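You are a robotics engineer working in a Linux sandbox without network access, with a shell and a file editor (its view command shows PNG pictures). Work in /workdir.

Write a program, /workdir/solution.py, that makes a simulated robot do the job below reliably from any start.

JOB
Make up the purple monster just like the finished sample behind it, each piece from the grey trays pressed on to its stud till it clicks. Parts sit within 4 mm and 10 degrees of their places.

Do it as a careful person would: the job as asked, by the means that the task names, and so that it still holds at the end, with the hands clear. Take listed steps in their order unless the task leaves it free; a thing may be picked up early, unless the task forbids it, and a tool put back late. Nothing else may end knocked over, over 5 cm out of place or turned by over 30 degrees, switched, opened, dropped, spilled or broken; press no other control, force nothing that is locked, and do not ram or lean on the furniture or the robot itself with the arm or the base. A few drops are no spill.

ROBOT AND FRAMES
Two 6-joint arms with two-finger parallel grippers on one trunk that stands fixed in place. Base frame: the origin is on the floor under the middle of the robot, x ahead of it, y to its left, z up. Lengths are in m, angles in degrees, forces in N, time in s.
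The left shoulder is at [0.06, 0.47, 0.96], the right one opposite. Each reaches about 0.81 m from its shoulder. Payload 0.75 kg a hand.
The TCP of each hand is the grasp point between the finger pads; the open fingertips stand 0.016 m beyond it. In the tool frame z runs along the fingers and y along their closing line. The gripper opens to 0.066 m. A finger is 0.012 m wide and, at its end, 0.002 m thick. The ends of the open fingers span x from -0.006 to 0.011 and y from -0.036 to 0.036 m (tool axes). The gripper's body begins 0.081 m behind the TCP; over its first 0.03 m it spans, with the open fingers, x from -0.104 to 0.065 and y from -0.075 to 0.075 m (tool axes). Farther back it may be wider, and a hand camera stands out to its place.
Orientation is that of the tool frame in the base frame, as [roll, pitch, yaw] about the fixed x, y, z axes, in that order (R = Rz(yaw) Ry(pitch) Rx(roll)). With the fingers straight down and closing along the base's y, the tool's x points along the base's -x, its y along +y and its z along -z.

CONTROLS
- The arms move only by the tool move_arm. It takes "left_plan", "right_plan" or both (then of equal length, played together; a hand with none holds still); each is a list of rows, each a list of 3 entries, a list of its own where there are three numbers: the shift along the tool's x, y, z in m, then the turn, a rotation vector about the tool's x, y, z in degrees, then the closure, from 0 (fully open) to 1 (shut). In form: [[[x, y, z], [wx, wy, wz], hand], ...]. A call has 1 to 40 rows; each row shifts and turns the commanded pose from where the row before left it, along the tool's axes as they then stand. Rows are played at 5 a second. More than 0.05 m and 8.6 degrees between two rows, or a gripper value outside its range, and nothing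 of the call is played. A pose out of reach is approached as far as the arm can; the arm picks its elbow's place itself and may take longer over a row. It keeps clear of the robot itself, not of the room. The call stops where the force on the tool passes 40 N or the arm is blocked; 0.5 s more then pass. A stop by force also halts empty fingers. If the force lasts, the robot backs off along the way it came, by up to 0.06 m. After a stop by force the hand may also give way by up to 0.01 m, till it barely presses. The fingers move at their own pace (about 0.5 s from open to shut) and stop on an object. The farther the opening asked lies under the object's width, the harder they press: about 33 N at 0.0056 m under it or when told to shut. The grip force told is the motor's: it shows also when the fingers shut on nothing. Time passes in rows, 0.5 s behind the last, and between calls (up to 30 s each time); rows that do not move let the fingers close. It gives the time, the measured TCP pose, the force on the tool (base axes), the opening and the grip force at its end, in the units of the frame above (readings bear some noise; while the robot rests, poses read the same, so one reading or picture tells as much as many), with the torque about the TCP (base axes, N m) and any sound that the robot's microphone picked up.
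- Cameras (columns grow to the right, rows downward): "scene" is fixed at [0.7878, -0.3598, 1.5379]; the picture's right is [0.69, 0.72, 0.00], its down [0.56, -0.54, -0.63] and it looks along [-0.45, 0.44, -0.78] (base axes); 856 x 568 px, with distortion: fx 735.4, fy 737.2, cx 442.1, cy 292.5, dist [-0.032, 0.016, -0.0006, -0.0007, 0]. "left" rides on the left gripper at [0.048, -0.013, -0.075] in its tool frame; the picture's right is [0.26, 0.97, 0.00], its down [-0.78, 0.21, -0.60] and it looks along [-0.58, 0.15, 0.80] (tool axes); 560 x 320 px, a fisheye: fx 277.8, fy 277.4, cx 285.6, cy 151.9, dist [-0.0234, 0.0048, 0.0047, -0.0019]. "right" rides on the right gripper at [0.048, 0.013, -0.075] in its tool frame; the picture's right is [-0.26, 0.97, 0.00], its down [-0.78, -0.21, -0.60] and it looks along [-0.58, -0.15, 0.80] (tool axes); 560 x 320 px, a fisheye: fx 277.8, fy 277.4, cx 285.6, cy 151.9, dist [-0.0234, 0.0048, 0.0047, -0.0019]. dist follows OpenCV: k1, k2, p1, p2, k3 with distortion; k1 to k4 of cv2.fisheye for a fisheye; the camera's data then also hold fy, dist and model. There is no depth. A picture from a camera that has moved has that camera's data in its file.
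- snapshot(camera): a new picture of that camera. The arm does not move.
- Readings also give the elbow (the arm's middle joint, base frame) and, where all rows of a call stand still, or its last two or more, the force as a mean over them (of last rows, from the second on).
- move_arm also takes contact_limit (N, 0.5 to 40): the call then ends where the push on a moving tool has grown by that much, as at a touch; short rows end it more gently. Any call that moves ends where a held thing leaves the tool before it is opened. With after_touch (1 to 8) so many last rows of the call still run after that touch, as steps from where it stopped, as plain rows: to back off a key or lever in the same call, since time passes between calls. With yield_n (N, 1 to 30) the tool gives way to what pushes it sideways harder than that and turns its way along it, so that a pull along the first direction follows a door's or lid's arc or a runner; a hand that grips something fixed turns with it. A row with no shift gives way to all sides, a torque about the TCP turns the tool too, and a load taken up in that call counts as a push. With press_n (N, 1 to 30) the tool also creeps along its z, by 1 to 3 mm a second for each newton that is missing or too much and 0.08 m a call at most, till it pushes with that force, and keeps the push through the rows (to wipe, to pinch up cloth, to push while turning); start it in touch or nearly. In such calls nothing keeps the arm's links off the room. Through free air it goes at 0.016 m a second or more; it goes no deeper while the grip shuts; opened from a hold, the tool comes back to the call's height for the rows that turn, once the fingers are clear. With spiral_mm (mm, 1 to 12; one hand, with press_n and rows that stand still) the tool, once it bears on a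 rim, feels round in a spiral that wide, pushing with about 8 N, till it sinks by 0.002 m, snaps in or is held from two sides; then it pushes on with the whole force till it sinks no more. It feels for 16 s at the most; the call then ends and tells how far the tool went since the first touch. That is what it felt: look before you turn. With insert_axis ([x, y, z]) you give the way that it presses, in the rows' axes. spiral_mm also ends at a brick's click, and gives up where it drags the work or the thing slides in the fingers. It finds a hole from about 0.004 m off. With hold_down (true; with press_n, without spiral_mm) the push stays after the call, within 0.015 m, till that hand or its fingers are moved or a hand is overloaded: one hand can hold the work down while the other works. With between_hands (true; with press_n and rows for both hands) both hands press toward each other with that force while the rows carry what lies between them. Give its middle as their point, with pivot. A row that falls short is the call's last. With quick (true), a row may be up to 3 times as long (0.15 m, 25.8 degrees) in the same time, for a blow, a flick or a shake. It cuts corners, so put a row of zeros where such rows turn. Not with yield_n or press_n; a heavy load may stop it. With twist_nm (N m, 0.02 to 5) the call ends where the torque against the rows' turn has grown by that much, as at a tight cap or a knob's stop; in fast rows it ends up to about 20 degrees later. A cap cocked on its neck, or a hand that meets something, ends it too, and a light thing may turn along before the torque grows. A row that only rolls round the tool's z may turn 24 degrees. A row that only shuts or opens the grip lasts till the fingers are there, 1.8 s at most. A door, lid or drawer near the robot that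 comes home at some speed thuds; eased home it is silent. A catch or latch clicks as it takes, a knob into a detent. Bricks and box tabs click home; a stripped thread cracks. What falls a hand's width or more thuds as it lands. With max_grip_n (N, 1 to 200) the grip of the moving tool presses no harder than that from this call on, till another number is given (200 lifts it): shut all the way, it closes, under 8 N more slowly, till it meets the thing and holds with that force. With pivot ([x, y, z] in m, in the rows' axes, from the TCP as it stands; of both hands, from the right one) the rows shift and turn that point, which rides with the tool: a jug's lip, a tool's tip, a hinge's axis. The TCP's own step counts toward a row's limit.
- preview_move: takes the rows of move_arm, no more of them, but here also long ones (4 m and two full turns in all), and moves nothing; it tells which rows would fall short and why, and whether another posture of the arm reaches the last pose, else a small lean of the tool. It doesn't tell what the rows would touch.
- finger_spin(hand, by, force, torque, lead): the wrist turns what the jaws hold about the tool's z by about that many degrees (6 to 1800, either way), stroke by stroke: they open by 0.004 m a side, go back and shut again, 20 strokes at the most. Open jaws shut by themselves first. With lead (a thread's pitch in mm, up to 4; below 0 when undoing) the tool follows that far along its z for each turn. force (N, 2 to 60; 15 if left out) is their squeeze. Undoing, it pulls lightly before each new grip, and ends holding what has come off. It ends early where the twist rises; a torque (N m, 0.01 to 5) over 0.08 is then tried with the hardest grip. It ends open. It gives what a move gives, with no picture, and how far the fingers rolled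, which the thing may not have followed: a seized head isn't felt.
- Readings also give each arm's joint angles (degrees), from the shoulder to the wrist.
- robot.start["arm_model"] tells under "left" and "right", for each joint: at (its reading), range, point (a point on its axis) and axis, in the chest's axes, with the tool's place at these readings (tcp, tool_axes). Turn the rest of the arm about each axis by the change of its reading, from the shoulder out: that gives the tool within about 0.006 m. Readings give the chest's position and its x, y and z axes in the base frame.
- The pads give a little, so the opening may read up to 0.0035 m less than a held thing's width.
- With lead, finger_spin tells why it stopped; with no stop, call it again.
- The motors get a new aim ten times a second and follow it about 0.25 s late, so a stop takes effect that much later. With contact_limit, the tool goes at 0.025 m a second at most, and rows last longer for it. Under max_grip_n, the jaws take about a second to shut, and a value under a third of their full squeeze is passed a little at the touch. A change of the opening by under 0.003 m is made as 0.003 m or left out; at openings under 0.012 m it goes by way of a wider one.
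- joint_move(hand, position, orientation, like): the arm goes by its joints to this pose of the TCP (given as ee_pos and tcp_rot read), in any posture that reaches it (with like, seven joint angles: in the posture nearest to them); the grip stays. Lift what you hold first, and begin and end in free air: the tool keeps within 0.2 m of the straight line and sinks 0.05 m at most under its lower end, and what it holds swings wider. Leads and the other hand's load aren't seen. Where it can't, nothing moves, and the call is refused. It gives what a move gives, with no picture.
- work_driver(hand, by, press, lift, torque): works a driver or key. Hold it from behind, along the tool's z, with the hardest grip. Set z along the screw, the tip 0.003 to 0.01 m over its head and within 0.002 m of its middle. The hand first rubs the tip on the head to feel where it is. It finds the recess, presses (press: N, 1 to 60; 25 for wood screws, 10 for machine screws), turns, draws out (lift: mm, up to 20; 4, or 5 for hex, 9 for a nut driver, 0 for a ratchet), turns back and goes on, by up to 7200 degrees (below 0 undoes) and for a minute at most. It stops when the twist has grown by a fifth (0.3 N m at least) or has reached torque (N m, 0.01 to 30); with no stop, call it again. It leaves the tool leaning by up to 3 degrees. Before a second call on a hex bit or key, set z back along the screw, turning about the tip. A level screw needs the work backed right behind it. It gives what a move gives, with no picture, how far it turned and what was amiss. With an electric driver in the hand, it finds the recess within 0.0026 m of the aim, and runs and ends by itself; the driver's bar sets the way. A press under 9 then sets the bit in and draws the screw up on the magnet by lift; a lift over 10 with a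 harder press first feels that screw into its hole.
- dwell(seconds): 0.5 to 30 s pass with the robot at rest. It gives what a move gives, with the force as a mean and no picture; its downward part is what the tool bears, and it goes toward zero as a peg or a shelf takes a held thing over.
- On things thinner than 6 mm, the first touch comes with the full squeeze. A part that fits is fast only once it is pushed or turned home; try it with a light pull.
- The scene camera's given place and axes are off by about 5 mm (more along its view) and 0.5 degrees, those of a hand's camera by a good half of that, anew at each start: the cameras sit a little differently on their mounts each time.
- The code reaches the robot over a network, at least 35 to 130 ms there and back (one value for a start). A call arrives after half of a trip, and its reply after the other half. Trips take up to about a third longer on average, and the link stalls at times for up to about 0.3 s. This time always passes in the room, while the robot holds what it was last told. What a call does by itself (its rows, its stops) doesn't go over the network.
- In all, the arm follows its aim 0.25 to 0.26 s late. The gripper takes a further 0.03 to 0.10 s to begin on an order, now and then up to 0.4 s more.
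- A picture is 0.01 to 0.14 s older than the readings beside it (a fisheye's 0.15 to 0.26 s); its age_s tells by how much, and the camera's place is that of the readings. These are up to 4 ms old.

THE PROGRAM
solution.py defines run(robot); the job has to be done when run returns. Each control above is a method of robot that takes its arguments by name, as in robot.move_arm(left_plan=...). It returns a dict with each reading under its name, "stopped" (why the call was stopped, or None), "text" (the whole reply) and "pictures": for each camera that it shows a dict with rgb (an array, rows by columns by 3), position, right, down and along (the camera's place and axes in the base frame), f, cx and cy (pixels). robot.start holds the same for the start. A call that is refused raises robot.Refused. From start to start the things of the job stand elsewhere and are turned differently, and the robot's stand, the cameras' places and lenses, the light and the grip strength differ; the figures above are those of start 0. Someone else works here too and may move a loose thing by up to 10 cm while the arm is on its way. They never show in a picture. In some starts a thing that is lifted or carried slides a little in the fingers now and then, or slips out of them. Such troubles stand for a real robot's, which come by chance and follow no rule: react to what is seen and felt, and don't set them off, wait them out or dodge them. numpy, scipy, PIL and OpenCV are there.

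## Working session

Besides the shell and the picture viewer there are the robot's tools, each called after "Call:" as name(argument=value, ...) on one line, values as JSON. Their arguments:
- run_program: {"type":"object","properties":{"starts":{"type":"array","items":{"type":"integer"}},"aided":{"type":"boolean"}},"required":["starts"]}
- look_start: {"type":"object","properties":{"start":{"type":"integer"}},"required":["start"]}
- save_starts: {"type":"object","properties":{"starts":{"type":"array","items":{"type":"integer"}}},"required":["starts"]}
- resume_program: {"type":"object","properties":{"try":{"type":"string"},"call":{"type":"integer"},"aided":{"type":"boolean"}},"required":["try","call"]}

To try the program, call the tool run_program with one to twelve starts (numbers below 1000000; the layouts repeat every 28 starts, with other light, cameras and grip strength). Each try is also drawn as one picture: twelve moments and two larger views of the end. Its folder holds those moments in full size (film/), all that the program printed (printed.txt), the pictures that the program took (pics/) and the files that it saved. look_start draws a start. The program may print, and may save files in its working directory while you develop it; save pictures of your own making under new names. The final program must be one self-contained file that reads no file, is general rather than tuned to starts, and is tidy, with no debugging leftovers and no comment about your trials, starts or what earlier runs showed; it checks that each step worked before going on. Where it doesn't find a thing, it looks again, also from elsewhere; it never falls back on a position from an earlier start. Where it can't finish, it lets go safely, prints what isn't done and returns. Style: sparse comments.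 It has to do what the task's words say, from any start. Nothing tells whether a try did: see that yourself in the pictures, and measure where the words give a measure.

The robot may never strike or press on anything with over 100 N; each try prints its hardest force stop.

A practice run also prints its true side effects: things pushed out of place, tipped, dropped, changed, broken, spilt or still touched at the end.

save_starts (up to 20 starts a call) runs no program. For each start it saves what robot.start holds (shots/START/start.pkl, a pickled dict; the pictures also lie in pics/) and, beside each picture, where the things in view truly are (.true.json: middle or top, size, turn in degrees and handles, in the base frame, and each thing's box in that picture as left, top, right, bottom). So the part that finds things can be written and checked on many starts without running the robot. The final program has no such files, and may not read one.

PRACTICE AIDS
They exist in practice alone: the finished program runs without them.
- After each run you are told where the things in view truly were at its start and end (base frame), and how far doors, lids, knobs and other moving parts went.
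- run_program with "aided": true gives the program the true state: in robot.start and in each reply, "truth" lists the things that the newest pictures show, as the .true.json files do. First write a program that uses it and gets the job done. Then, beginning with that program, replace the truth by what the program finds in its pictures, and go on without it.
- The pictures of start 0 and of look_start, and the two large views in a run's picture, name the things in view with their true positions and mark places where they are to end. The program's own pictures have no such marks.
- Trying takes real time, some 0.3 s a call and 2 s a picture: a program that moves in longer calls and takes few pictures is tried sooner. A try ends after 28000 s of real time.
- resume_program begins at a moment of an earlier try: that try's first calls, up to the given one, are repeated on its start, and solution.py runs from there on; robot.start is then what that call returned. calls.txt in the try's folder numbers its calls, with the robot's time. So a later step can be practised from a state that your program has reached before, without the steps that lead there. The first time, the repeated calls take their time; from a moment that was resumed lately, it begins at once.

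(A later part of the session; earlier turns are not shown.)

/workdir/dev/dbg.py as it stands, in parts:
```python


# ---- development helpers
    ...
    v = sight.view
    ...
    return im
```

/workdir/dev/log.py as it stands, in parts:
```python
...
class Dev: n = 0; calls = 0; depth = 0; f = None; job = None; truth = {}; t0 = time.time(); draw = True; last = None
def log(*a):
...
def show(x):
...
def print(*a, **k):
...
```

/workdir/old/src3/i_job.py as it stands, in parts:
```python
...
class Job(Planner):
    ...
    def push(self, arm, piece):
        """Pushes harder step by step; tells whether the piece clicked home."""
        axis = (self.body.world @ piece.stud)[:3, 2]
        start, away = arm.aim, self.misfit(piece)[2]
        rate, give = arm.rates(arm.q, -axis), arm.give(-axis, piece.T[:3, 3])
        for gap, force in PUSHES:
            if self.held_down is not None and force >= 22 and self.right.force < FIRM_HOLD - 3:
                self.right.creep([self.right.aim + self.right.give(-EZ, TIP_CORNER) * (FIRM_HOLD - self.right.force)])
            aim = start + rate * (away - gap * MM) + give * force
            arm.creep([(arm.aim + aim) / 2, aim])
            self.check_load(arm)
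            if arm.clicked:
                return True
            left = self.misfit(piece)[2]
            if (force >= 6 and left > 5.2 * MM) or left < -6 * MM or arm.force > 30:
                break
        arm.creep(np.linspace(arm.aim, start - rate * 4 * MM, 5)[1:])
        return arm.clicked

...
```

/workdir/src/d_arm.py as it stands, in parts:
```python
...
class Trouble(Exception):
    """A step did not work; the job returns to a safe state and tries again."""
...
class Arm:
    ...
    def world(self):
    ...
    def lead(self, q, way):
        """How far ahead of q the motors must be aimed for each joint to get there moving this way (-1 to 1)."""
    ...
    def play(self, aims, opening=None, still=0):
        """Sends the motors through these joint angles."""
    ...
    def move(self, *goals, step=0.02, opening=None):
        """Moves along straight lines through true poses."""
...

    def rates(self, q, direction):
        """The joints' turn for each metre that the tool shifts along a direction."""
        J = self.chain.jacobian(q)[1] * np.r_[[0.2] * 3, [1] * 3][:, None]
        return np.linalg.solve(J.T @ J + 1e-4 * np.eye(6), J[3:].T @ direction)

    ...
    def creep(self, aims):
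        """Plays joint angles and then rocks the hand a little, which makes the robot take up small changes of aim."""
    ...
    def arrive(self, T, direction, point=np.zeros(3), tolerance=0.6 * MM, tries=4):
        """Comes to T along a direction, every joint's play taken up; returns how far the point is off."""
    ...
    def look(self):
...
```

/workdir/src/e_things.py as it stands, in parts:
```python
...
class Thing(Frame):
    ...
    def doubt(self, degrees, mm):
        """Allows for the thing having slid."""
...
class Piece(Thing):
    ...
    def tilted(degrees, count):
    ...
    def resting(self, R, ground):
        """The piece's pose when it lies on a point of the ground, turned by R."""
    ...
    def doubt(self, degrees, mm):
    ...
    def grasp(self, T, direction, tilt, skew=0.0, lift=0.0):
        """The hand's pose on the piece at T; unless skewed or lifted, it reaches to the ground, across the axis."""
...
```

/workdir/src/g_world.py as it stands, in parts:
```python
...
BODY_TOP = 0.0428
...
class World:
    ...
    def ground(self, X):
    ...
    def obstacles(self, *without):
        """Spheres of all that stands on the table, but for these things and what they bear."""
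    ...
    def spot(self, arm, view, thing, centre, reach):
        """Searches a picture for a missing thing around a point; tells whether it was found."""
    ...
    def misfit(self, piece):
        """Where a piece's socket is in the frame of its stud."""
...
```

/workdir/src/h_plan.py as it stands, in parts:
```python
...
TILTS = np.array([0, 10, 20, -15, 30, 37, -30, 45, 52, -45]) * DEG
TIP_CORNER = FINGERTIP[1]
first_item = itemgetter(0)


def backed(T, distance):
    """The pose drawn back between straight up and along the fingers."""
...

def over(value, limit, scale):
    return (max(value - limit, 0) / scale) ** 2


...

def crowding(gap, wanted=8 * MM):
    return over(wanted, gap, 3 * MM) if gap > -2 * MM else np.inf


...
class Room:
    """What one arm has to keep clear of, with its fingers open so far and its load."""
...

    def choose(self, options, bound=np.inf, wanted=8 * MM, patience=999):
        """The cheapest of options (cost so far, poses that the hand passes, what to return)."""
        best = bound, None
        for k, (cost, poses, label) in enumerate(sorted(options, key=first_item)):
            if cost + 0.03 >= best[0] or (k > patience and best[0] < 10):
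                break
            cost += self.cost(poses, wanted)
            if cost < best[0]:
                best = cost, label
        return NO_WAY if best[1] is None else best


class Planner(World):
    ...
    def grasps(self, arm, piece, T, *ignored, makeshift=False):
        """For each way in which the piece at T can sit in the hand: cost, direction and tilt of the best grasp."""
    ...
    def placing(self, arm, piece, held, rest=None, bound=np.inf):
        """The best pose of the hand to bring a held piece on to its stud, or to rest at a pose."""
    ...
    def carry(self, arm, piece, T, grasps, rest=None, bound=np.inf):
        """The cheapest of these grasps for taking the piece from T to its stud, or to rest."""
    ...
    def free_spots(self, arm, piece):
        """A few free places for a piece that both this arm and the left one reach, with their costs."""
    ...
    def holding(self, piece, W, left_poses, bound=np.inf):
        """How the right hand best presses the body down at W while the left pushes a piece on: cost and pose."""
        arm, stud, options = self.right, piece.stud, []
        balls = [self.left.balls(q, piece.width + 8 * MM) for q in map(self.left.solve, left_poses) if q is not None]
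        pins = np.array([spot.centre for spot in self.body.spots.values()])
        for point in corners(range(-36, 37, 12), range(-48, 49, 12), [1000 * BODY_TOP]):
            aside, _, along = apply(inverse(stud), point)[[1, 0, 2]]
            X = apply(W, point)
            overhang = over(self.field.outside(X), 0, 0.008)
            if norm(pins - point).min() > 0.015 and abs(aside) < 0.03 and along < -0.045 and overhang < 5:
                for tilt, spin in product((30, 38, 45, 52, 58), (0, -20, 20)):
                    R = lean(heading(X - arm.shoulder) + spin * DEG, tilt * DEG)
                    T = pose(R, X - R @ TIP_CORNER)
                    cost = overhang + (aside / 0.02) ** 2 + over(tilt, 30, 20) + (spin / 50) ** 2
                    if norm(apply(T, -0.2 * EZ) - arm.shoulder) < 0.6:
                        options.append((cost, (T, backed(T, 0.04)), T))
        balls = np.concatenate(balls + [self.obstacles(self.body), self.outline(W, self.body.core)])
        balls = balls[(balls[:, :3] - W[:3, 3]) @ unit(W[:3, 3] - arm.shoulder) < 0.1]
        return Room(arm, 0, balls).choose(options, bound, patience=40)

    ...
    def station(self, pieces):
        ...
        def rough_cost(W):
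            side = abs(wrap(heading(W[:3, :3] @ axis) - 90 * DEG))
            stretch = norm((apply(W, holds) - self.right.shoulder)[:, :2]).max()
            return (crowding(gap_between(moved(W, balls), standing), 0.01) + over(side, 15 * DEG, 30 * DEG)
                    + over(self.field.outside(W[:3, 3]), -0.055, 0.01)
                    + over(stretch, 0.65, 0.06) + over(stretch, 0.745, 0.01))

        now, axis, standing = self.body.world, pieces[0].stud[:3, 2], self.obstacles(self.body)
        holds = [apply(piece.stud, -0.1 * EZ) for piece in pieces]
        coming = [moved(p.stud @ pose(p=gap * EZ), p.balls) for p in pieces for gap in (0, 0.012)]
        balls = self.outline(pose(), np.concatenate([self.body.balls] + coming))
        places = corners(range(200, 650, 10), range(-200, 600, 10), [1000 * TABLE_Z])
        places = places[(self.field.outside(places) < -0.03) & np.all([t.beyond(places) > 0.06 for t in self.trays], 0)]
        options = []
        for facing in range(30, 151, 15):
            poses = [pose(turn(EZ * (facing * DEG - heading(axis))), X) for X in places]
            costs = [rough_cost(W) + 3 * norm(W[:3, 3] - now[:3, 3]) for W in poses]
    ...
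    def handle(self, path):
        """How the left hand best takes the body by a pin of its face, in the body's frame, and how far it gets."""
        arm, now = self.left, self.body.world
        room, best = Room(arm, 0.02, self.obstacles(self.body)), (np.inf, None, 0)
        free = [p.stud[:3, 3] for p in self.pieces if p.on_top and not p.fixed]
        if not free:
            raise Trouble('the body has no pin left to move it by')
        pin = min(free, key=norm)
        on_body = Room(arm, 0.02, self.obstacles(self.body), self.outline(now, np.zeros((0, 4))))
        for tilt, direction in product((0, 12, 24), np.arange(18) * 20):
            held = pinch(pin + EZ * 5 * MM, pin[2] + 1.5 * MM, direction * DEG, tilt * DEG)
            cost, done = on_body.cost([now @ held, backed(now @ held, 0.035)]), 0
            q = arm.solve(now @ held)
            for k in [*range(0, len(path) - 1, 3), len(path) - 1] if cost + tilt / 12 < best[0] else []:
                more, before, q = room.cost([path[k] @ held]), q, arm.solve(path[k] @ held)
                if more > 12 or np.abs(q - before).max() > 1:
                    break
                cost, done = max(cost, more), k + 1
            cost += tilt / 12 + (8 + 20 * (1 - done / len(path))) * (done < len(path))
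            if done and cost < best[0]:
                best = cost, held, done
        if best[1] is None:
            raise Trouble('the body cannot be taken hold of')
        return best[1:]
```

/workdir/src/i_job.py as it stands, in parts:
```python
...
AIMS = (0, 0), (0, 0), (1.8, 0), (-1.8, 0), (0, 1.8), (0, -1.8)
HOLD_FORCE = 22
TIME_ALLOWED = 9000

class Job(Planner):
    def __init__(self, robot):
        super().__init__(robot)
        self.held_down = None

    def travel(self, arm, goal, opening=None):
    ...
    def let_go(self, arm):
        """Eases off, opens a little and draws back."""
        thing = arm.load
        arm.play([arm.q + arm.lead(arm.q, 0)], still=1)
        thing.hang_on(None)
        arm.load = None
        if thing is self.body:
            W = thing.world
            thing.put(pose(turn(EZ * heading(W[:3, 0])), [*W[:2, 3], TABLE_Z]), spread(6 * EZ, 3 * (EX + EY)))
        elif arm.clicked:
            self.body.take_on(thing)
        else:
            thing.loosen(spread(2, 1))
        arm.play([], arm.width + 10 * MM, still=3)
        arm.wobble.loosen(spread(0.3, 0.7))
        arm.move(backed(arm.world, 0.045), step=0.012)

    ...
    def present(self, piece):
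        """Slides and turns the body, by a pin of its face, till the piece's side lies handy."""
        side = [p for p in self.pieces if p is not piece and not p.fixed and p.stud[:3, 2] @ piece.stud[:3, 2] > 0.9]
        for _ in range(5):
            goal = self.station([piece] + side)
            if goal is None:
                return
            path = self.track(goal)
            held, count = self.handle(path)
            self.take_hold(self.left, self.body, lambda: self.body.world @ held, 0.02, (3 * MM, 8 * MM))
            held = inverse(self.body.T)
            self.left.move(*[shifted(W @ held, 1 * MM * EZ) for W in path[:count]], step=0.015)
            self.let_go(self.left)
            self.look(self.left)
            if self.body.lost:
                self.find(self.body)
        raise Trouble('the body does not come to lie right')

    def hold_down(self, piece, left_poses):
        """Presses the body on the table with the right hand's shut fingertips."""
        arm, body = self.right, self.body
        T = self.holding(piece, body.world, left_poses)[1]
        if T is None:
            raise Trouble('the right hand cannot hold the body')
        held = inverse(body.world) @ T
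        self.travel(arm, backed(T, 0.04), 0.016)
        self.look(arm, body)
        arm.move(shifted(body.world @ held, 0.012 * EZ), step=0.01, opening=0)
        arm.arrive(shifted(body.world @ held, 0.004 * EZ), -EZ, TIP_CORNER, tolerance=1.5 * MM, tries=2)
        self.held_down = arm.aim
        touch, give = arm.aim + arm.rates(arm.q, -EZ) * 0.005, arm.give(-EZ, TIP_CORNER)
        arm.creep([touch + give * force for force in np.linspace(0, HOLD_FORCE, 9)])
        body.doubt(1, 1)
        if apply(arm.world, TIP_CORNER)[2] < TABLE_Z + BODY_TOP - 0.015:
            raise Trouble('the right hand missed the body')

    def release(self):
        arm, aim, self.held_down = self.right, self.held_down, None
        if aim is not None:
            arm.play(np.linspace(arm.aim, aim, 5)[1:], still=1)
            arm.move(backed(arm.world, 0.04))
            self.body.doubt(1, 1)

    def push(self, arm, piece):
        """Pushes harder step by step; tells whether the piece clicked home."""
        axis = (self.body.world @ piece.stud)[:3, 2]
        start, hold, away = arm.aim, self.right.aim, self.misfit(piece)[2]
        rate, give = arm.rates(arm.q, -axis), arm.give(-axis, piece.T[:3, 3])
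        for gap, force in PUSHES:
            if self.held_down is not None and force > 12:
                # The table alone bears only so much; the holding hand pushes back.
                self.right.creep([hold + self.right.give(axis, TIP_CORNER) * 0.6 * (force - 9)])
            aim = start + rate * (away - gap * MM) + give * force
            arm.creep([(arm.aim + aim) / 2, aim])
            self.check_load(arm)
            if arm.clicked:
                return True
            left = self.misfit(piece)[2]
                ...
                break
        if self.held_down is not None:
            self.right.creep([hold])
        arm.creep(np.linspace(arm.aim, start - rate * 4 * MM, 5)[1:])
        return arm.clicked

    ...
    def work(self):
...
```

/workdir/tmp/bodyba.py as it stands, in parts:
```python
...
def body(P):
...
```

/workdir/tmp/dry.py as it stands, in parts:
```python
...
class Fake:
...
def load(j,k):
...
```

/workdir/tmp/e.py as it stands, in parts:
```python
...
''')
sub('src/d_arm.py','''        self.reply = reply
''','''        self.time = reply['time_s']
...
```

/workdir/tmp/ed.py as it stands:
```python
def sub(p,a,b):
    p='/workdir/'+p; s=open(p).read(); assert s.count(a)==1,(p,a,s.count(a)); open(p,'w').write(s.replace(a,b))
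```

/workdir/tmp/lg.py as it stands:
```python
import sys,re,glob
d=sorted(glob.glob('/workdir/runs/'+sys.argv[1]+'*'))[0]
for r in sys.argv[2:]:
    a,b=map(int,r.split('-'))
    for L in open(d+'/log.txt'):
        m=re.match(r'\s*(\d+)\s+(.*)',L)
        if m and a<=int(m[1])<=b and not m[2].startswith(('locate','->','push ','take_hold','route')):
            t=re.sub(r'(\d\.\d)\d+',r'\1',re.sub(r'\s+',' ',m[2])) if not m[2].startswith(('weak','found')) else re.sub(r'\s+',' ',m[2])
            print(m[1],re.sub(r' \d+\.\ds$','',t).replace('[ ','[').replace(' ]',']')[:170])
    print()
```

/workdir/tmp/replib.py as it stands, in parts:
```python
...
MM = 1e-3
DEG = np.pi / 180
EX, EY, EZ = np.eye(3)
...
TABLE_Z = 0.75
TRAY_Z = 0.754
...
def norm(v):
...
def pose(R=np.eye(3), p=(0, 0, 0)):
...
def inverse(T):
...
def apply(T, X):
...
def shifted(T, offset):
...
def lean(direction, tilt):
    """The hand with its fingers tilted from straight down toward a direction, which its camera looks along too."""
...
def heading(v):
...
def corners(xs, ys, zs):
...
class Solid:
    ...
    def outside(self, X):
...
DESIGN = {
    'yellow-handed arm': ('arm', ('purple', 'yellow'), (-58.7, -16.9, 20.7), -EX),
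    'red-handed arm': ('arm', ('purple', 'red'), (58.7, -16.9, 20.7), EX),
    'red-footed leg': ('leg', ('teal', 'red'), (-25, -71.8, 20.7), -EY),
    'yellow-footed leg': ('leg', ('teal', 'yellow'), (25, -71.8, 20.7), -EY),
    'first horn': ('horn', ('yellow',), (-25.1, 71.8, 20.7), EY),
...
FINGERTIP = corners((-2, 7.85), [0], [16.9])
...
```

```bash
cd /workdir/tmp; grep -n FIRM_HOLD ../old/src3/i_job.py | head -2; python lg.py 024_start5 348-440 | grep -E "push|held [-0-9]|hold_down|advance" | cut -c1-170; echo; grep -E "push|held [-0-9]|hold_down|advance" ../runs/025_start5/log.txt | cut -c1-170; echo;  python lg.py 024_start23 320-400 | grep -E "push|held [-0-9]|hold_down|advance|STOP|TROUB" | cut -c1-170
```

```text
9:HOLD_FORCE, FIRM_HOLD = 22, 31
206:            if self.held_down is not None and force >= 22 and self.right.force < FIRM_HOLD - 3:
348 advance second ear False
366 advance second ear True
373 advance second ear True
381 advance second ear True
389 advance red-footed leg False
414 hold_down red-footed leg [<506 184 777 h71 t0> <514 204 830 h72 t0>]
420 held -1.3 F [-1.6 -1.2 26.2]
428 pushed [0.0 0.0 2.7] F [-2.2 1. -0.3] 0.0 
429 pushed [0.2 -0.0 2.8] F [-2.6 5.5 1.] 0.0 
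430 pushed [0.5 -0.9 2.7] F [-0.5 6.9 1.2] 0.0 
431 pushed [0.5 -1.0 2.6] F [-0.2 7.2 1.4] 0.0 
432 pushed [0.0 -0.9 2.6] F [-3.9 11.3 -0.7] 0.0 
433 pushed [-0.3 -1.3 2.2] F [1.3 13.3 -0.4] 0.0 
434 pushed [-0.1 -0.9 1.2] F [0.7 12.8 -2.7] 0.0 snap
440 advance yellow-footed leg False

 348 advance second ear False
 387 advance second ear False
 402   hold_down second ear [<434 213 778 h74 t5> <439 231 827 h73 t4>]
 408    held -0.6899565683982575 F [-3.2 -3.7 25.6]
 415   push left second ear
 416    pushed [ 0.06 -0.08  5.62] F [-1.8  2.6  3.1] [-0.5 -2.3 25. ] 
 417    pushed [ 0.07 -0.19  2.35] F [-3.6  5.8  3.8] [-1.4 -1.6 23.8] 
 418    pushed [ 0.04 -0.54  1.58] F [-4.9  7.8  3.1] [-0.8 -2.7 24.7] 
 419    pushed [ 0.03 -0.67  1.12] F [-5.1 10.8  2.8] [-1.9 -2.8 23.9] 
 420    pushed [-0.03 -1.74  0.38] F [-1.3 10.1  2.5] [-0.7 -1.  25.3] 
 422    pushed [-0.02 -2.5  -1.34] F [ 0.3 10.2  1.6] [-1.2 -1.8 23.9] 
 424    pushed [-0.45 -2.93 -2.73] F [3.7 9.9 0.1] [-0.9 -1.2 23. ] 
 426    pushed [-0.09 -2.91 -4.26] F [ 4.1 11.1 -0.7] [-2.2 -2.3 26.3] 
 428    pushed [ -0.98   2.81 -22.04] F [-0.4  9.2 -3.2] [-3.4 -3.7 21.7] snap

323 advance first ear False
336 hold_down first ear [<375 263 776 h74 t6> <382 277 830 h74 t5>]
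342 held -0.4 F [-0.6 -0.6 28.1]
348 pushed [-0.4 -0.2 3.2] F [-4.2 2. 2.4] 0.0 
349 pushed [-0.6 -0.8 1.8] F [-3.8 6. 4.8] 0.0 
350 pushed [-0.4 -1.3 0.5] F [-5.3 8.9 5.1] 0.0 
351 pushed [-0.5 -1.5 0.1] F [-0.7 7.4 3.3] 0.0 
352 pushed [-0.4 -2.1 -0.5] F [-1.2 8.5 3.8] 0.0 
353 pushed [-0.6 -2.4 -1.2] F [0.4 9.8 4.4] 0.0 
354 pushed [-0.6 -2.9 -2.5] F [0.9 12.2 0.8] 0.0 
355 pushed [-0.7 -3.6 -3.6] F [2.3 12.7 3.] 0.0 
362 advance first ear True
385 hold_down first ear [<376 258 779 h73 t6> <381 277 830 h73 t6>]
390 held -0.5 F [1.5 4.4 26.9]
396 pushed [-0.3 0.1 5.6] F [-1.5 2.5 2.6] 0.0 
397 pushed [-0.9 -0.9 4.5] F [-4.9 7.2 3.7] 0.0 
398 pushed [-0.6 -1.2 0.5] F [-1.2 6.7 2.7] 0.0 
399 pushed [-0.8 -1.5 0.1] F [-0.8 7. 3.8] 0.0 
400 pushed [-1. -1.8 -0.3] F [-0.2 8.1 2.7] 0.0 
```

```bash
cd /workdir; rm -rf old/src4; cp -r src old/src4; cat src/g_world.py; grep -n BODY_TOP src/*.py dev/*.py; sed -n 1,200p tmp/dry.py | cut -c1-220
```

```text
# ---------------------------------------------------------------- world

BODY_TOP = 0.0428
# The front of the deck that the arms stand on, with room for a hand that is aimed deeper than it goes.
DECK = np.r_[spheres(corners([160], range(-640, 641, 20), (775, 805, 835)), 0.022),
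             spheres(corners((100, 30), range(-640, 641, 40), [815]), 0.045)]


class World:
    """What the robot knows of the table, kept up to date by the hands' cameras."""

    def __init__(self, robot):
        self.belief = Belief()
        self.arms = self.left, self.right = [Arm(robot, self.belief, side) for side in ('left', 'right')]
        self.left.other, self.right.other = self.right, self.left
        self.body, self.sample = Body(self.belief), Sample(self.belief)
        self.trays = [Tray(self.belief), Tray(self.belief)]
        self.pieces = [Piece(self.belief, name) for name in DESIGN]
        self.things = [self.body, self.sample] + self.trays + self.pieces
        self.field, self.backdrop = None, np.zeros((0, 4))
        self.seen = set()

    def fence(self):
        """The table is known to be there, and free of other things, between the trays and the body."""
        outline = np.concatenate([apply(thing.world, thing.solids[0].points) for thing in self.trays + [self.body]])
        ring = outline[ConvexHull(outline[:, :2]).vertices] * [1, 1, 0]
        self.field = Solid(np.r_[ring, ring + 2 * EZ])
        X = corners(range(0, 900, 3), range(-700, 900, 25), [1000 * TABLE_Z]).reshape(300, -1, 3)
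        inside = self.field.outside(X) < 0
        far = np.where(inside, X[..., 0], 0).max(0)
        edge = np.c_[maximum_filter1d(far, 5), X[0, :, 1:]][far > 0]
        rows = (0.055, 0.025, 0.025), (0.11, 0.025, 0.045), (0.27, 0.1, 0.1)
        self.backdrop = np.concatenate([spheres(edge + [back, 0, up], radius) for back, up, radius in rows])

    def ground(self, X):
        on_tray = np.any([tray.beyond(X) < 0 for tray in self.trays if tray.known], 0)
        return np.where(on_tray, TRAY_Z, TABLE_Z)

    def obstacles(self, *without):
        """Spheres of all that stands on the table, but for these things and what they bear."""
        things = [t for t in self.things if t.known and t not in without and t.parent not in self.arms + list(without)]
        return np.concatenate([DECK, self.backdrop] + [moved(thing.world, thing.balls) for thing in things])

    def sight(self, arm, view):
        parts = [(thing, solid, pose()) for thing in self.things if not thing.missing for solid in thing.solids]
        parts += [(hand, solid, pose(p=offset)) for hand in self.arms for solid, offset in hand_parts(hand.width)]
        return Sight(view, arm.camera, parts + [(arm.other, solid, pose()) for solid in HOUSING])

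    def check_load(self, arm):
        piece = arm.load
        if isinstance(piece, Piece) and arm.width < piece.width - 6 * MM:
            piece.drop()
            arm.load = None
            raise Trouble(f'the {piece.name} slipped out')

    def look(self, arm, *needed):
        """Takes a picture and goes by it; the needed things have to be about where they were."""
        self.check_load(arm)
        view = arm.look()
        self.sight(arm, view).refine([arm])
        before = [thing.world for thing in needed]
        for thing in self.things:
            thing.doubt(0.15, 0.2)
        self.settle(arm, view, self.things)
        for thing in self.things:
            if thing.known and thing.lost:
                self.spot(arm, view, thing, thing.middle, 0.13)
        for thing, T in zip(needed, before):
            if thing.missing or np.any(np.greater(apart(T, thing.world), (0.02, 25 * DEG))):
                raise Trouble(f'the {thing.name} is not where it was')
        return view

    def settle(self, arm, view, things):
        """Fits these things to a picture; loose ones that it does not show where they should be are lost."""
        sight, lens = self.sight(arm, view), arm.camera.world[:3, 3]
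        things = [t for t in things if not t.missing and norm(t.middle - lens) < t.sight_range(lens)]
        saved = self.belief.save()
        scores = {thing: sight.capture(thing) for thing in things}
        sight.refine([arm] + [t for t in things if scores[t] is not None or t.parent or t is self.body])
        shares = {thing: sight.agreement(thing) for thing in things}
        self.seen = {thing for thing in things if shares[thing] and max(shares[thing]) > 0.4}
        wrong = [thing for thing in things if shares[thing] and thing.refuted_by(shares[thing])]
        if wrong:
            self.belief.restore(saved)
            for thing in wrong:
                thing.lost = not thing.parent
                thing.false_places.append(thing.middle)
            self.settle(arm, view, [thing for thing in things if thing not in wrong])
        return scores, shares, sight

    def spot(self, arm, view, thing, centre, reach):
        """Searches a picture for a missing thing around a point; tells whether it was found."""
        def unlikely(X):
            cost = 0.5 * norm((X - centre)[..., :2]) * thing.known
            if isinstance(thing, Piece):
                cost += (self.ground(X) < TRAY_Z) * (0.05 if self.field else 9)
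                cost += (self.field.outside(X) > 0.02) * (0.12 if thing.strayed else 9) if self.field else 0
            return cost + sum(0.06 * (norm((X - p)[..., :2]) < 0.012) for p in thing.false_places[-4:])

        def off_body(X):
            return 9.0 * np.any(np.abs(apply(inverse(self.body.world), X)[..., :2]) > [0.055, 0.07], -1)

        sight, lens = self.sight(arm, view), arm.camera.world[:3, 3]
        if norm((centre - lens)[:2]) > thing.sight_range(lens) + reach - 0.1:
            return False
        levels = [(TRAY_Z if isinstance(thing, Piece) else TABLE_Z, unlikely)]
        if isinstance(thing, Piece) and thing.tumbled and not self.body.missing:
            levels.append((TABLE_Z + BODY_TOP, off_body))
        best = thing.enough, None
        for floor, penalty in levels:
            point = sight.locate(thing, np.r_[centre[:2], floor + thing.height(thing.postures[0])], reach, penalty)[2]
            score, R, point = sight.locate(thing, point, 6 * thing.cell, penalty)
            if score > best[0]:
                height = (self.ground(point) if floor == TRAY_Z else floor) + thing.height(R)
                point = lens + (point - lens) * (height - lens[2]) / (point[2] - lens[2])
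                best = score, pose(R, point - R @ thing.anchor)
        if best[1] is not None:
            saved = self.belief.save()
            thing.found_at(best[1])
            self.settle(arm, view, [thing])
            if thing not in self.seen:
                self.belief.restore(saved)
        return not thing.lost

    def read_sample(self, arm, view):
        """Gives pieces that differ only in colour the places that they have on the sample."""
        def shows(place, piece):
            tip = apply(Sample.MONSTER @ stud_pose(place), 1.7 * piece.anchor)
            point = apply(inverse(arm.camera.world) @ self.sample.world, tip)
            return sample(view.mask(piece.colours[-1]), view.project(point) + NEARBY).mean()

        for a, b in combinations(self.pieces, 2):
            if a.kind == b.kind and a.colours != b.colours:
                if shows(a.place, b) + shows(b.place, a) > shows(a.place, a) + shows(b.place, b) + 0.4:
                    a.place, b.place = b.place, a.place

    def misfit(self, piece):
        """Where a piece's socket is in the frame of its stud."""
        return (inverse(self.body.world @ piece.stud) @ piece.world)[:3, 3]
src/g_world.py:5:BODY_TOP = 0.0428
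src/g_world.py:110:            levels.append((TABLE_Z + BODY_TOP, off_body))
src/h_plan.py:230:        for point in corners(range(-36, 37, 12), range(-48, 49, 12), [1000 * BODY_TOP]):
src/i_job.py:211:        if apply(arm.world, TIP_CORNER)[2] < TABLE_Z + BODY_TOP - 0.015:
dev/log.py:77:    if sys._getframe(1).f_code.co_name == 'hold_down': log('held', (apply(self.world, TIP_CORNER)[2] - TABLE_Z - BODY_TOP) / MM, 'F', np.array(self.reply[self.side + '_contact_force']))
import sys,os,pickle
os.environ['OMP_NUM_THREADS']=os.environ['OPENBLAS_NUM_THREADS']='1'
src=''.join(open(p).read() for p in sorted(__import__('glob').glob('/workdir/src/*.py'))+['/workdir/dev/dbg.py','/workdir/dev/log.py'])
open('/workdir/tmp/drylib%d.py'%os.getpid(),'w').write(src); exec(compile(src,'/workdir/tmp/drylib%d.py'%os.getpid(),'exec'))
class Fake:
    def __init__(s,k): s.start=pickle.load(open(f'/workdir/shots/{k}/start.pkl','rb'))
def follow(s,path,opening=None):
    s.q=s.aim=path[-1]; s.parked=False; Dev.calls+=1
    if opening is not None: s.width=opening
def play(s,aims,opening=None,still=0):
    Dev.calls+=1
    if opening==0:
        p=min([p for p in Dev.job.pieces if not p.fixed],key=lambda p:norm(p.middle-s.world[:3,3])); s.width=p.width-.0013 if norm(p.middle-s.world[:3,3])<.03 else .005
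    elif opening is not None: s.width=opening
def arrive(s,T,*a,**k): s.q=s.aim=s.reach(T); Dev.calls+=2; return 0
Arm.follow=follow; Arm.play=play; Arm.arrive=arrive; Arm.creep=lambda s,a:None; Arm.jump=lambda s,q:setattr(s,'in_step',True); World.look=lambda s,arm,*n:None; Job.study=lambda s,p:None
def push(s,arm,piece): log('push at',show(arm.world),np.degrees(arm.q).round()); arm.clicked=True; return True
Job.push=push
_lg=Job.let_go; rng=np.random.default_rng(0)
def let_go(s,arm):
    t=arm.load; _lg(s,arm)
    if t is s.body: t.T=t.T@pose(turn(EZ*rng.normal()*2.5*DEG),np.r_[rng.normal(size=2)*.002,0])
Job.let_go=let_go
def load(j,k):
    T=pickle.load(open(f'/workdir/tmp/lay{k}.pkl','rb')); get=lambda n:[t for t in T if n in t['name'] and t['centre'][2]<.79]
    def flat(t,c,yaw): t.found_at(pose(turn(EZ*yaw*DEG),[c[0],c[1],TABLE_Z]))
    b=get('monster body')[0]; flat(j.body,b['centre'],b['yaw']); s=[t for t in T if 'finished' in t['name']]
    flat(j.sample,*((s[0]['centre'],s[0]['yaw']+90) if s else (np.array(b['centre'])+[.15,0,0],0)))
    used=set()
    for p in j.pieces:
        c=[t for t in get(p.name if p.kind in CUFFS else 'monster belly button' if p.kind=='button' else 'monster '+p.kind) if tuple(np.round(t['centre'],2)) not in used][0]; used.add(tuple(np.round(c['centre'],2)))
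        R=turn(EZ*c['yaw']*DEG)@turn(-EX*c['tilt']*DEG); 
        if p.kind=='horn' and R[1,2]>-.5: R=turn(EZ*(c['yaw']+180)*DEG)@turn(EY*90*DEG)
        p.found_at(p.resting(R,np.r_[c['centre'][:2],TRAY_Z]))
    leg=get('leg')[0]; yaw=leg['yaw']; c=np.mean([t['centre'] for t in get('-footed')+get('-handed')],0)+level((yaw+90)*DEG)*.03; flat(j.trays[0],c,yaw)
    ft=get('face tray'); flat(j.trays[1],*((ft[0]['centre'],ft[0]['yaw']) if ft else (np.mean([p.middle for p in j.pieces if p.on_top or p.kind=='ear'],0),get('monster nose')[0]['yaw'])))
    j.fence()
if __name__=='__main__':
  for k in map(int,sys.argv[1:]):
    Dev.f=open(f'/workdir/tmp/dry{k}.txt','w'); Dev.calls=0; t0=time.time(); j=Job(Fake(k)); load(j,k); j.survey=lambda:None; j.inspect=lambda:[]
    import io,contextlib,collections; out=io.StringIO()
    try:
        with contextlib.redirect_stdout(out): j.work()
    except Exception: traceback.print_exc()
    Dev.f.flush(); L=open(f'/workdir/tmp/dry{k}.txt').read()
    print(k,'left over',[p.name for p in j.pieces if not p.fixed],'drags',L.count('handle'),'relays',L.count('set_down'),'right',L.count('press_on right'),'%.0fs'%(time.time()-t0),dict(collections.Counter(l.split(None,1)
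import atexit; atexit.register(os.remove,"/workdir/tmp/drylib%d.py"%os.getpid())
```

```bash
cd /workdir/tmp; cat > e1.py <<'EOF'
from ed import sub
sub('src/i_job.py', '''        """Presses the body on the table with the right hand's shut fingertips."""''', '''        """Takes the body by a pin of its face with the right hand, and presses it on the table."""''')
sub('src/i_job.py', '''        self.travel(arm, backed(T, 0.04), 0.016)
        self.look(arm, body)
        arm.move(shifted(body.world @ held, 0.012 * EZ), step=0.01, opening=0)
        arm.arrive(shifted(body.world @ held, 0.004 * EZ), -EZ, TIP_CORNER, tolerance=1.5 * MM, tries=2)
        self.held_down = arm.aim
        touch, give = arm.aim + arm.rates(arm.q, -EZ) * 0.005, arm.give(-EZ, TIP_CORNER)
        arm.creep([touch + give * force for force in np.linspace(0, HOLD_FORCE, 9)])
        body.doubt(1, 1)
        if apply(arm.world, TIP_CORNER)[2] < TABLE_Z + BODY_TOP - 0.015:
            raise Trouble('the right hand missed the body')

    def release(self):
        arm, aim, self.held_down = self.right, self.held_down, None
        if aim is not None:
            arm.play(np.linspace(arm.aim, aim, 5)[1:], still=1)
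            arm.move(backed(arm.world, 0.04))
            self.body.doubt(1, 1)
''', '''        self.travel(arm, backed(T, 0.04), PIN_OPENING)
        self.look(arm, body)
        arm.move(shifted(body.world @ held, 0.009 * EZ), step=0.01)
        arm.arrive(body.world @ held, -EZ, TIP_CORNER, tolerance=1.5 * MM, tries=2)
        self.held_down = True
        arm.play([], 0, still=3)
        body.doubt(2, 2)
        if not PIN_WIDTHS[0] < arm.width < PIN_WIDTHS[1]:
            raise Trouble('the right hand missed the pin')
        touch, give = arm.aim + arm.rates(arm.q, -EZ) * 2 * MM, arm.give(-EZ, TIP_CORNER)
        arm.creep([touch + give * force for force in np.linspace(0, HOLD_FORCE, 7)])

    def release(self):
        if self.held_down:
            self.right.ease()
            self.right.play([], PIN_OPENING, still=3)
            self.held_down = False
            self.body.doubt(2, 2)
            self.right.move(backed(self.right.world, 0.04))
''')
sub('src/i_job.py', '''        start, hold, away = arm.aim, self.right.aim, self.misfit(piece)[2]''', '''        start, away = arm.aim, self.misfit(piece)[2]''')
sub('src/i_job.py', '''            if self.held_down is not None and force > 12:
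                # The table alone bears only so much; the holding hand pushes back.
                self.right.creep([hold + self.right.give(axis, TIP_CORNER) * 0.6 * (force - 9)])
''', '')
sub('src/i_job.py', '''        if self.held_down is not None:
            self.right.creep([hold])
''', '')
sub('src/i_job.py', "self.held_down = None", "self.held_down = False")
sub('src/i_job.py', "HOLD_FORCE = 22\n", "HOLD_FORCE = 18\nPIN_WIDTHS = 3 * MM, 8 * MM\n")
sub('src/i_job.py', "held, 0.02, (3 * MM, 8 * MM))", "held, PIN_OPENING, PIN_WIDTHS)")
sub('src/i_job.py', "        arm.play([arm.q + arm.lead(arm.q, 0)], still=1)\n", "        arm.ease()\n")
sub('src/d_arm.py', '''    def rates(self, q, direction):''', '''    def ease(self):
        """Stops pressing on whatever the hand touches."""
        self.play(np.linspace(self.aim, self.q + self.lead(self.q, 0), 4)[1:], still=1)

    def rates(self, q, direction):''')
sub('src/h_plan.py', '''TIP_CORNER = FINGERTIP[1]
''', '''TIP_CORNER = FINGERTIP[1]
PIN_OPENING = 0.022
FACE_PINS = np.array([stud for _, _, stud, axis in DESIGN.values() if axis[2]]) * MM
''')
sub('src/h_plan.py', '''def over(value, limit, scale):''', '''def pins_behind(stud):
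    """The pins of the face that lie well behind a stud of the body's side, near its axis."""
    _, aside, along = apply(inverse(stud), FACE_PINS).T
    return FACE_PINS[(np.abs(aside) < 0.03) & (along < -0.045)]


def over(value, limit, scale):''')
sub('src/h_plan.py', '''        """How the right hand best presses the body down at W while the left pushes a piece on: cost and pose."""
        arm, stud, options = self.right, piece.stud, []
''', '''        """How the right hand best holds the body at W by a pin while the left pushes a piece on: cost and pose."""
        arm, options = self.right, []
''')
sub('src/h_plan.py', '''        pins = np.array([spot.centre for spot in self.body.spots.values()])
        for point in corners(range(-36, 37, 12), range(-48, 49, 12), [1000 * BODY_TOP]):
            aside, _, along = apply(inverse(stud), point)[[1, 0, 2]]
            X = apply(W, point)
            overhang = over(self.field.outside(X), 0, 0.008)
            if norm(pins - point).min() > 0.015 and abs(aside) < 0.03 and along < -0.045 and overhang < 5:
                for tilt, spin in product((30, 38, 45, 52, 58), (0, -20, 20)):
                    R = lean(heading(X - arm.shoulder) + spin * DEG, tilt * DEG)
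                    T = pose(R, X - R @ TIP_CORNER)
                    cost = overhang + (aside / 0.02) ** 2 + over(tilt, 30, 20) + (spin / 50) ** 2
                    if norm(apply(T, -0.2 * EZ) - arm.shoulder) < 0.6:
                        options.append((cost, (T, backed(T, 0.04)), T))
''', '''        for pin in pins_behind(piece.stud):
            X, aside = apply(W, pin + 1.5 * MM * EZ), apply(inverse(piece.stud), pin)[1]
            overhang = over(self.field.outside(X), 0, 0.008)
            for tilt, spin in product((30, 38, 45, 52, 58), (0, -20, 20)):
                R = lean(heading(X - arm.shoulder) + spin * DEG, tilt * DEG)
                T = pose(R, X - R @ TIP_CORNER)
                if overhang < 5 and norm(apply(T, -0.2 * EZ) - arm.shoulder) < 0.6:
                    cost = overhang + (aside / 0.03) ** 2 + over(tilt, 30, 20) + (spin / 50) ** 2
                    options.append((cost, (T, backed(T, 0.04)), T))
''')
sub('src/h_plan.py', "return Room(arm, 0, balls).choose(options, bound, patience=40)", "return Room(arm, PIN_OPENING, balls).choose(options, bound)")
sub('src/h_plan.py', "wanted=8 * MM, patience=999):", "wanted=8 * MM):")
sub('src/h_plan.py', '''        for k, (cost, poses, label) in enumerate(sorted(options, key=first_item)):
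            if cost + 0.03 >= best[0] or (k > patience and best[0] < 10):''', '''        for cost, poses, label in sorted(options, key=first_item):
            if cost + 0.03 >= best[0]:''')
sub('src/h_plan.py', "holds = [apply(piece.stud, -0.1 * EZ) for piece in pieces]", "holds = [min(pins_behind(piece.stud), key=axis.dot) for piece in pieces]")
sub('src/h_plan.py', '''        room, best = Room(arm, 0.02, self.obstacles(self.body)), (np.inf, None, 0)
        free = [p.stud[:3, 3] for p in self.pieces if p.on_top and not p.fixed]
        if not free:
            raise Trouble('the body has no pin left to move it by')
        pin = min(free, key=norm)
        on_body = Room(arm, 0.02,''', '''        room, best = Room(arm, PIN_OPENING, self.obstacles(self.body)), (np.inf, None, 0)
        pin = min(FACE_PINS, key=norm)
        on_body = Room(arm, PIN_OPENING,''')
sub('src/h_plan.py', '''"""How the left hand best takes the body by a pin of its face, in the body's frame, and how far it gets."""''', '''"""How the left hand best takes the body by its middle pin, in the body's frame, and how far it gets."""''')
sub('dev/log.py', "'F', np.array(self.reply[self.side + '_contact_force']))\nArm.creep", "'F', np.array(self.reply[self.side + '_contact_force']), 'w', self.width)\nArm.creep")
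EOF
python e1.py; tail -3 dry.py | cut -c200-500; (timeout 560 python dry.py 0 1 2 3 4 5 6 > dA.txt 2>&1 & timeout 560 python dry.py 7 8 9 10 11 12 13 > dB.txt 2>&1; wait); cat dA.txt dB.txt | cut -c1-250
```

```text
unter(l.split(None,1)[1].strip()[:60] for l in L.splitlines() if 'TROUBLE' in l or 'Traceback' in l)),flush=True)

0 left over [] drags 4 relays 5 right 2 32s {}
1 left over [] drags 8 relays 3 right 0 25s {}
2 left over [] drags 4 relays 3 right 1 33s {}
3 left over [] drags 4 relays 1 right 1 25s {}
4 left over [] drags 5 relays 4 right 1 36s {}
5 left over ['second ear'] drags 5 relays 27 right 5 76s {}
6 left over [] drags 4 relays 4 right 2 34s {}
7 left over [] drags 4 relays 5 right 0 25s {}
8 left over [] drags 4 relays 5 right 2 44s {}
9 left over [] drags 4 relays 4 right 2 25s {}
10 left over [] drags 4 relays 3 right 1 31s {}
11 left over [] drags 4 relays 7 right 1 28s {}
12 left over [] drags 5 relays 5 right 0 24s {}
13 left over [] drags 5 relays 1 right 0 18s {}
```

```bash
cd /workdir/tmp; (timeout 500 python dry.py 14 15 16 17 18 19 20 > dA.txt 2>&1 & timeout 500 python dry.py 21 22 23 24 25 26 27 > dB.txt 2>&1; wait); cat dA.txt dB.txt | cut -c1-250; grep -n "second ear" -A14 dry5.txt | head -70 | cut -c1-160
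```

```text
14 left over [] drags 4 relays 5 right 2 38s {}
15 left over [] drags 4 relays 4 right 0 27s {}
16 left over [] drags 5 relays 0 right 0 18s {}
17 left over [] drags 5 relays 6 right 2 37s {}
18 left over [] drags 4 relays 0 right 1 18s {}
19 left over [] drags 5 relays 2 right 0 23s {}
20 left over [] drags 5 relays 4 right 1 39s {}
21 left over [] drags 4 relays 5 right 4 33s {}
22 left over [] drags 5 relays 6 right 1 35s {}
23 left over [] drags 4 relays 1 right 0 22s {}
24 left over [] drags 4 relays 4 right 1 28s {}
25 left over [] drags 4 relays 8 right 0 39s {}
26 left over [] drags 4 relays 4 right 1 25s {}
27 left over [] drags 4 relays 3 right 1 25s {}
79: 141   station [red-handed arm second ear]
80- 141    -> <450 80 750 h75 t0> 2.0s
81- 141   handle [<484 59 750 h-15 t0> <482 61 750 h-10 t0> <480 62 750 h-5 t0> <478 63 750 h0 t0>]
82- 141    -> [<-2 3 63 h-120 t0> 19] 0.2s
83- 141   take_hold left body  0.022 [0.003 0.008]
84: 152   station [red-handed arm second ear]
85- 152  route red-handed arm
86- 152   -> [left [0.0873 0 0 0] True] 0.0s
87- 152  pick left red-handed arm [0.0873 0 0 0]
88- 152   take_hold left red-handed arm  0.0342 [0.0167 0.0227]
89- 159   in hand [25.2 -0.   8.8] [-1.  0. -0.] w 0.0199
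90- 159  press_on left red-handed arm
91- 160   hold_down red-handed arm [<492 154 779 h73 t0> <498 174 829 h73 t0>]
92- 168   push at <495 163 779 h73 t0> [ 35.  48.  68.   0.  63. 109.]
93- 168   confirm left red-handed arm
94: 174 advance second ear False
95: 174  present second ear
96: 174   station [second ear]
97: 174  route second ear
98- 174   -> [right [0.0698 0 0 0] False] 0.4s
99: 174  pick right second ear [0.0698 0 0 0]
100: 174   take_hold right second ear  0.0382 [0.0207 0.0267]
101- 182   in hand [15.28  0.    6.8 ] [-1. -0.  0.] w 0.0239
102: 182  set_down right second ear
103: 189 advance second ear False
104: 189  present second ear
105: 189   station [second ear]
106: 189  route second ear
107- 189   -> [right [1.94e-13 0 0 0] False] 0.4s
108: 189  pick right second ear [1.94e-13 0 0 0]
109: 189   take_hold right second ear  0.0382 [0.0207 0.0267]
110- 196   in hand [15.29  0.    6.8 ] [-1. -0. -0.] w 0.0239
111: 196  set_down right second ear
112: 203 advance second ear False
113: 203  present second ear
114: 203   station [second ear]
115: 203  route second ear
116- 203   -> [right [2.24e-13 0 0 0] False] 0.4s
117: 203  pick right second ear [2.24e-13 0 0 0]
118: 203   take_hold right second ear  0.0382 [0.0207 0.0267]
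119- 210   in hand [15.29  0.    6.8 ] [-1. -0. -0.] w 0.0239
120: 210  set_down right second ear
121: 217 advance second ear False
122: 217  present second ear
123: 217   station [second ear]
124: 217  route second ear
125- 217   -> [right [2.2e-13 0 0 0] False] 0.4s
126: 217  pick right second ear [2.2e-13 0 0 0]
127: 217   take_hold right second ear  0.0382 [0.0207 0.0267]
128- 224   in hand [15.29  0.    6.8 ] [-1. -0. -0.] w 0.0239
129: 224  set_down right second ear
130: 231 advance second ear False
131: 231  present second ear
132: 231   station [second ear]
133: 231  route second ear
134- 231   -> [right [2.16e-13 0 0 0] False] 0.4s
135: 231  pick right second ear [2.16e-13 0 0 0]
136: 231   take_hold right second ear  0.0382 [0.0207 0.0267]
137- 238   in hand [15.29  0.    6.8 ] [-1. -0. -0.] w 0.0239
138: 238  set_down right second ear
139: 245 advance second ear False
140: 245  present second ear
141: 245   station [second ear]
142: 245  route second ear
143- 245   -> [right [2.12e-13 0 0 0] False] 0.4s
144: 245  pick right second ear [2.12e-13 0 0 0]
145: 245   take_hold right second ear  0.0382 [0.0207 0.0267]
146- 252   in hand [15.29  0.    6.8 ] [-1. -0. -0.] w 0.0239
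147: 252  set_down right second ear
148: 259 advance second ear False
```

```bash
cd /workdir/tmp; cat > t7.py <<'EOF'
from dry import *
import dry
np.set_printoptions(precision=2,suppress=True,linewidth=200)
j=Job(Fake(5)); load(j,5); Dev.f=open('/dev/null','w'); j.survey=lambda:None; j.inspect=lambda:[]
class Stop(BaseException): pass
n=[0]
_route=Job.route
def route(s,p,*a):
    if p.name=='second ear':
        n[0]+=1
        print('ear',p.middle/MM,p.world[:3,2],'body',show(s.body.world))
        for arm in s.arms:
            g=s.grasps(arm,p,p.world); print(arm.side,np.array(g)[:3,:3] if g else None,s.carry(arm,p,p.world,g))
            for c,*gr in g[:3]: print('   placing',s.placing(arm,p,inverse(p.grasp(p.world,*gr))@p.world)[0])
        print([(round(c,1),(x/MM).round()) for c,x in s.free_spots(s.right,p)])
        if n[0]==3: raise Stop
    return _route(s,p,*a)
Job.route=route
try: j.work()
except Stop: pass
print([ (t.middle/MM).round() for t in j.trays])
EOF
python t7.py
```

```text
ear [ 525.  -146.   766.6] [1.   0.07 0.  ] body <452 82 750 h78 t0>
left None (inf, None)
right [[0.   0.07 0.  ]
 [0.17 0.07 0.17]
 [0.59 3.21 0.  ]] (inf, None)
   placing inf
   placing inf
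   placing inf
[(np.float64(3.4), array([495., -90., 754.])), (np.float64(3.8), array([495., -15., 750.])), (np.float64(3.9), array([ 495., -120.,  754.])), (np.float64(4.3), array([525., -90., 754.]))]
ear [494.99 -90.01 765.6 ] [ 1.  0. -0.] body <452 82 750 h78 t0>
left None (inf, None)
right [[0.03 0.   0.  ]
 [0.17 0.   0.17]
 [0.44 3.14 0.  ]] (inf, None)
   placing inf
   placing inf
   placing inf
[(np.float64(3.4), array([495., -90., 754.])), (np.float64(3.8), array([495., -15., 750.])), (np.float64(3.9), array([ 495., -120.,  754.])), (np.float64(4.3), array([525., -90., 754.]))]
ear [494.99 -90.01 765.6 ] [ 1.  0. -0.] body <452 82 750 h78 t0>
left None (inf, None)
right [[0.03 0.   0.  ]
 [0.17 0.   0.17]
 [0.44 3.14 0.  ]] (inf, None)
   placing inf
   placing inf
   placing inf
[(np.float64(3.4), array([495., -90., 754.])), (np.float64(3.8), array([495., -15., 750.])), (np.float64(3.9), array([ 495., -120.,  754.])), (np.float64(4.3), array([525., -90., 754.]))]
[array([495., 514., 758.]), array([ 487., -174.,  758.])]
```

```bash
cd /workdir/tmp; cat > t7.py <<'EOF'
from dry import *
import dry
np.set_printoptions(precision=2,suppress=True,linewidth=200)
j=Job(Fake(5)); load(j,5); Dev.f=open('/dev/null','w'); j.survey=lambda:None; j.inspect=lambda:[]
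class Stop(BaseException): pass
_route=Job.route
def route(s,p,*a):
    if p.name=='second ear':
        img=np.full((520,900,3),255,np.uint8); P=lambda x:(int(700-x[1]*1000),int(720-x[0]*1000))
        for b in s.obstacles(): cv2.circle(img,P(b),int(b[3]*1000),(150,150,150),1)
        X = corners(range(150, 700, 15), range(-450, 750, 15), [1000 * TRAY_Z]); X = X[s.field.outside(X) < -0.03]; X[:,2]=s.ground(X)
        balls = s.obstacles(p); gaps = (cdist(X + 0.01 * EZ, balls[:, :3]) - balls[:, 3]).min(1) - p.anchor[2]
        for x,g in zip(X,gaps):
            if g>.012 and norm((x-s.right.shoulder)[:2])<.78 and norm((x-s.left.shoulder)[:2])<.78:
                a=min([min([c[0] for c in s.grasps(s.left,p,p.resting(R,x))],default=99) for R in p.tilted(90,8)[4:]])
                b=min([min([c[0] for c in s.grasps(s.left,p,p.resting(R,x),s.body)],default=99) for R in p.tilted(90,8)[4:]])
                print((x/MM).round(),'gap %.0f left %.1f without body %.1f'%(g/MM,a,b))
                cv2.circle(img,P(x),4,(0,160,0) if a<99 else (255,0,0) if b<99 else (0,0,255),-1)
        cv2.imwrite('z.png',img); raise Stop
    return _route(s,p,*a)
Job.route=route
try: j.work()
except Stop: pass
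EOF
python t7.py
```

```text
[435. 180. 750.] gap 15 left 0.0 without body 0.0
[435. 195. 750.] gap 29 left 0.0 without body 0.0
[435. 210. 750.] gap 39 left 0.0 without body 0.0
[450. 180. 750.] gap 17 left 2.3 without body 0.0
[450. 195. 750.] gap 20 left 0.2 without body 0.0
[ 480. -180.  754.] gap 15 left 99.0 without body 99.0
[ 480. -165.  754.] gap 17 left 99.0 without body 99.0
[ 480. -150.  754.] gap 13 left 99.0 without body 99.0
[ 480. -135.  754.] gap 14 left 99.0 without body 99.0
[ 480. -120.  754.] gap 22 left 99.0 without body 99.0
[ 480. -105.  754.] gap 19 left 99.0 without body 5.3
[480. -90. 754.] gap 17 left 7.8 without body 7.8
[ 495. -165.  754.] gap 28 left 99.0 without body 99.0
[ 495. -150.  754.] gap 27 left 99.0 without body 99.0
[ 495. -135.  754.] gap 29 left 99.0 without body 99.0
[ 495. -120.  754.] gap 34 left 99.0 without body 99.0
[ 495. -105.  754.] gap 33 left 99.0 without body 7.1
[495. -90. 754.] gap 26 left 99.0 without body 5.3
[495. -15. 750.] gap 15 left 99.0 without body 1.4
[ 510. -165.  754.] gap 19 left 99.0 without body 99.0
[ 510. -150.  754.] gap 33 left 99.0 without body 99.0
[ 510. -135.  754.] gap 43 left 99.0 without body 99.0
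[ 510. -120.  754.] gap 42 left 99.0 without body 99.0
[ 510. -105.  754.] gap 41 left 99.0 without body 99.0
[510. -90. 754.] gap 27 left 99.0 without body 7.1
[510. -75. 754.] gap 13 left 99.0 without body 4.1
[510. -15. 750.] gap 14 left 99.0 without body 2.4
[ 525. -150.  754.] gap 29 left 99.0 without body 99.0
[ 525. -135.  754.] gap 29 left 99.0 without body 99.0
[ 525. -120.  754.] gap 28 left 99.0 without body 99.0
[ 525. -105.  754.] gap 27 left 99.0 without body 99.0
[525. -90. 754.] gap 26 left 99.0 without body 99.0
[525. -75. 754.] gap 14 left 99.0 without body 7.2
[525. -15. 750.] gap 13 left 99.0 without body 3.4
[ 540. -135.  754.] gap 14 left 99.0 without body 99.0
[ 540. -120.  754.] gap 13 left 99.0 without body 99.0
[ 540. -105.  754.] gap 12 left 99.0 without body 99.0
[540.   0. 750.] gap 22 left 99.0 without body 1.4
[540.  15. 750.] gap 15 left 99.0 without body 1.4
[555.   0. 750.] gap 26 left 99.0 without body 1.4
[555.  15. 750.] gap 28 left 99.0 without body 1.4
[555.  30. 750.] gap 21 left 99.0 without body 1.4
[555.  45. 750.] gap 19 left 99.0 without body 0.7
[555.  60. 750.] gap 20 left 99.0 without body 0.6
[555.  75. 750.] gap 13 left 8.6 without body 0.6
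[555. 120. 750.] gap 12 left 7.1 without body 0.2
[570.   0. 750.] gap 25 left 99.0 without body 2.2
[570.  15. 750.] gap 40 left 99.0 without body 1.5
[570.  30. 750.] gap 35 left 99.0 without body 1.4
[570.  45. 750.] gap 33 left 99.0 without body 1.4
[570.  60. 750.] gap 34 left 7.6 without body 0.7
[570.  75. 750.] gap 26 left 8.9 without body 0.6
[570.  90. 750.] gap 23 left 0.7 without body 0.6
[570. 105. 750.] gap 26 left 0.7 without body 0.6
[570. 120. 750.] gap 27 left 0.7 without body 0.2
```

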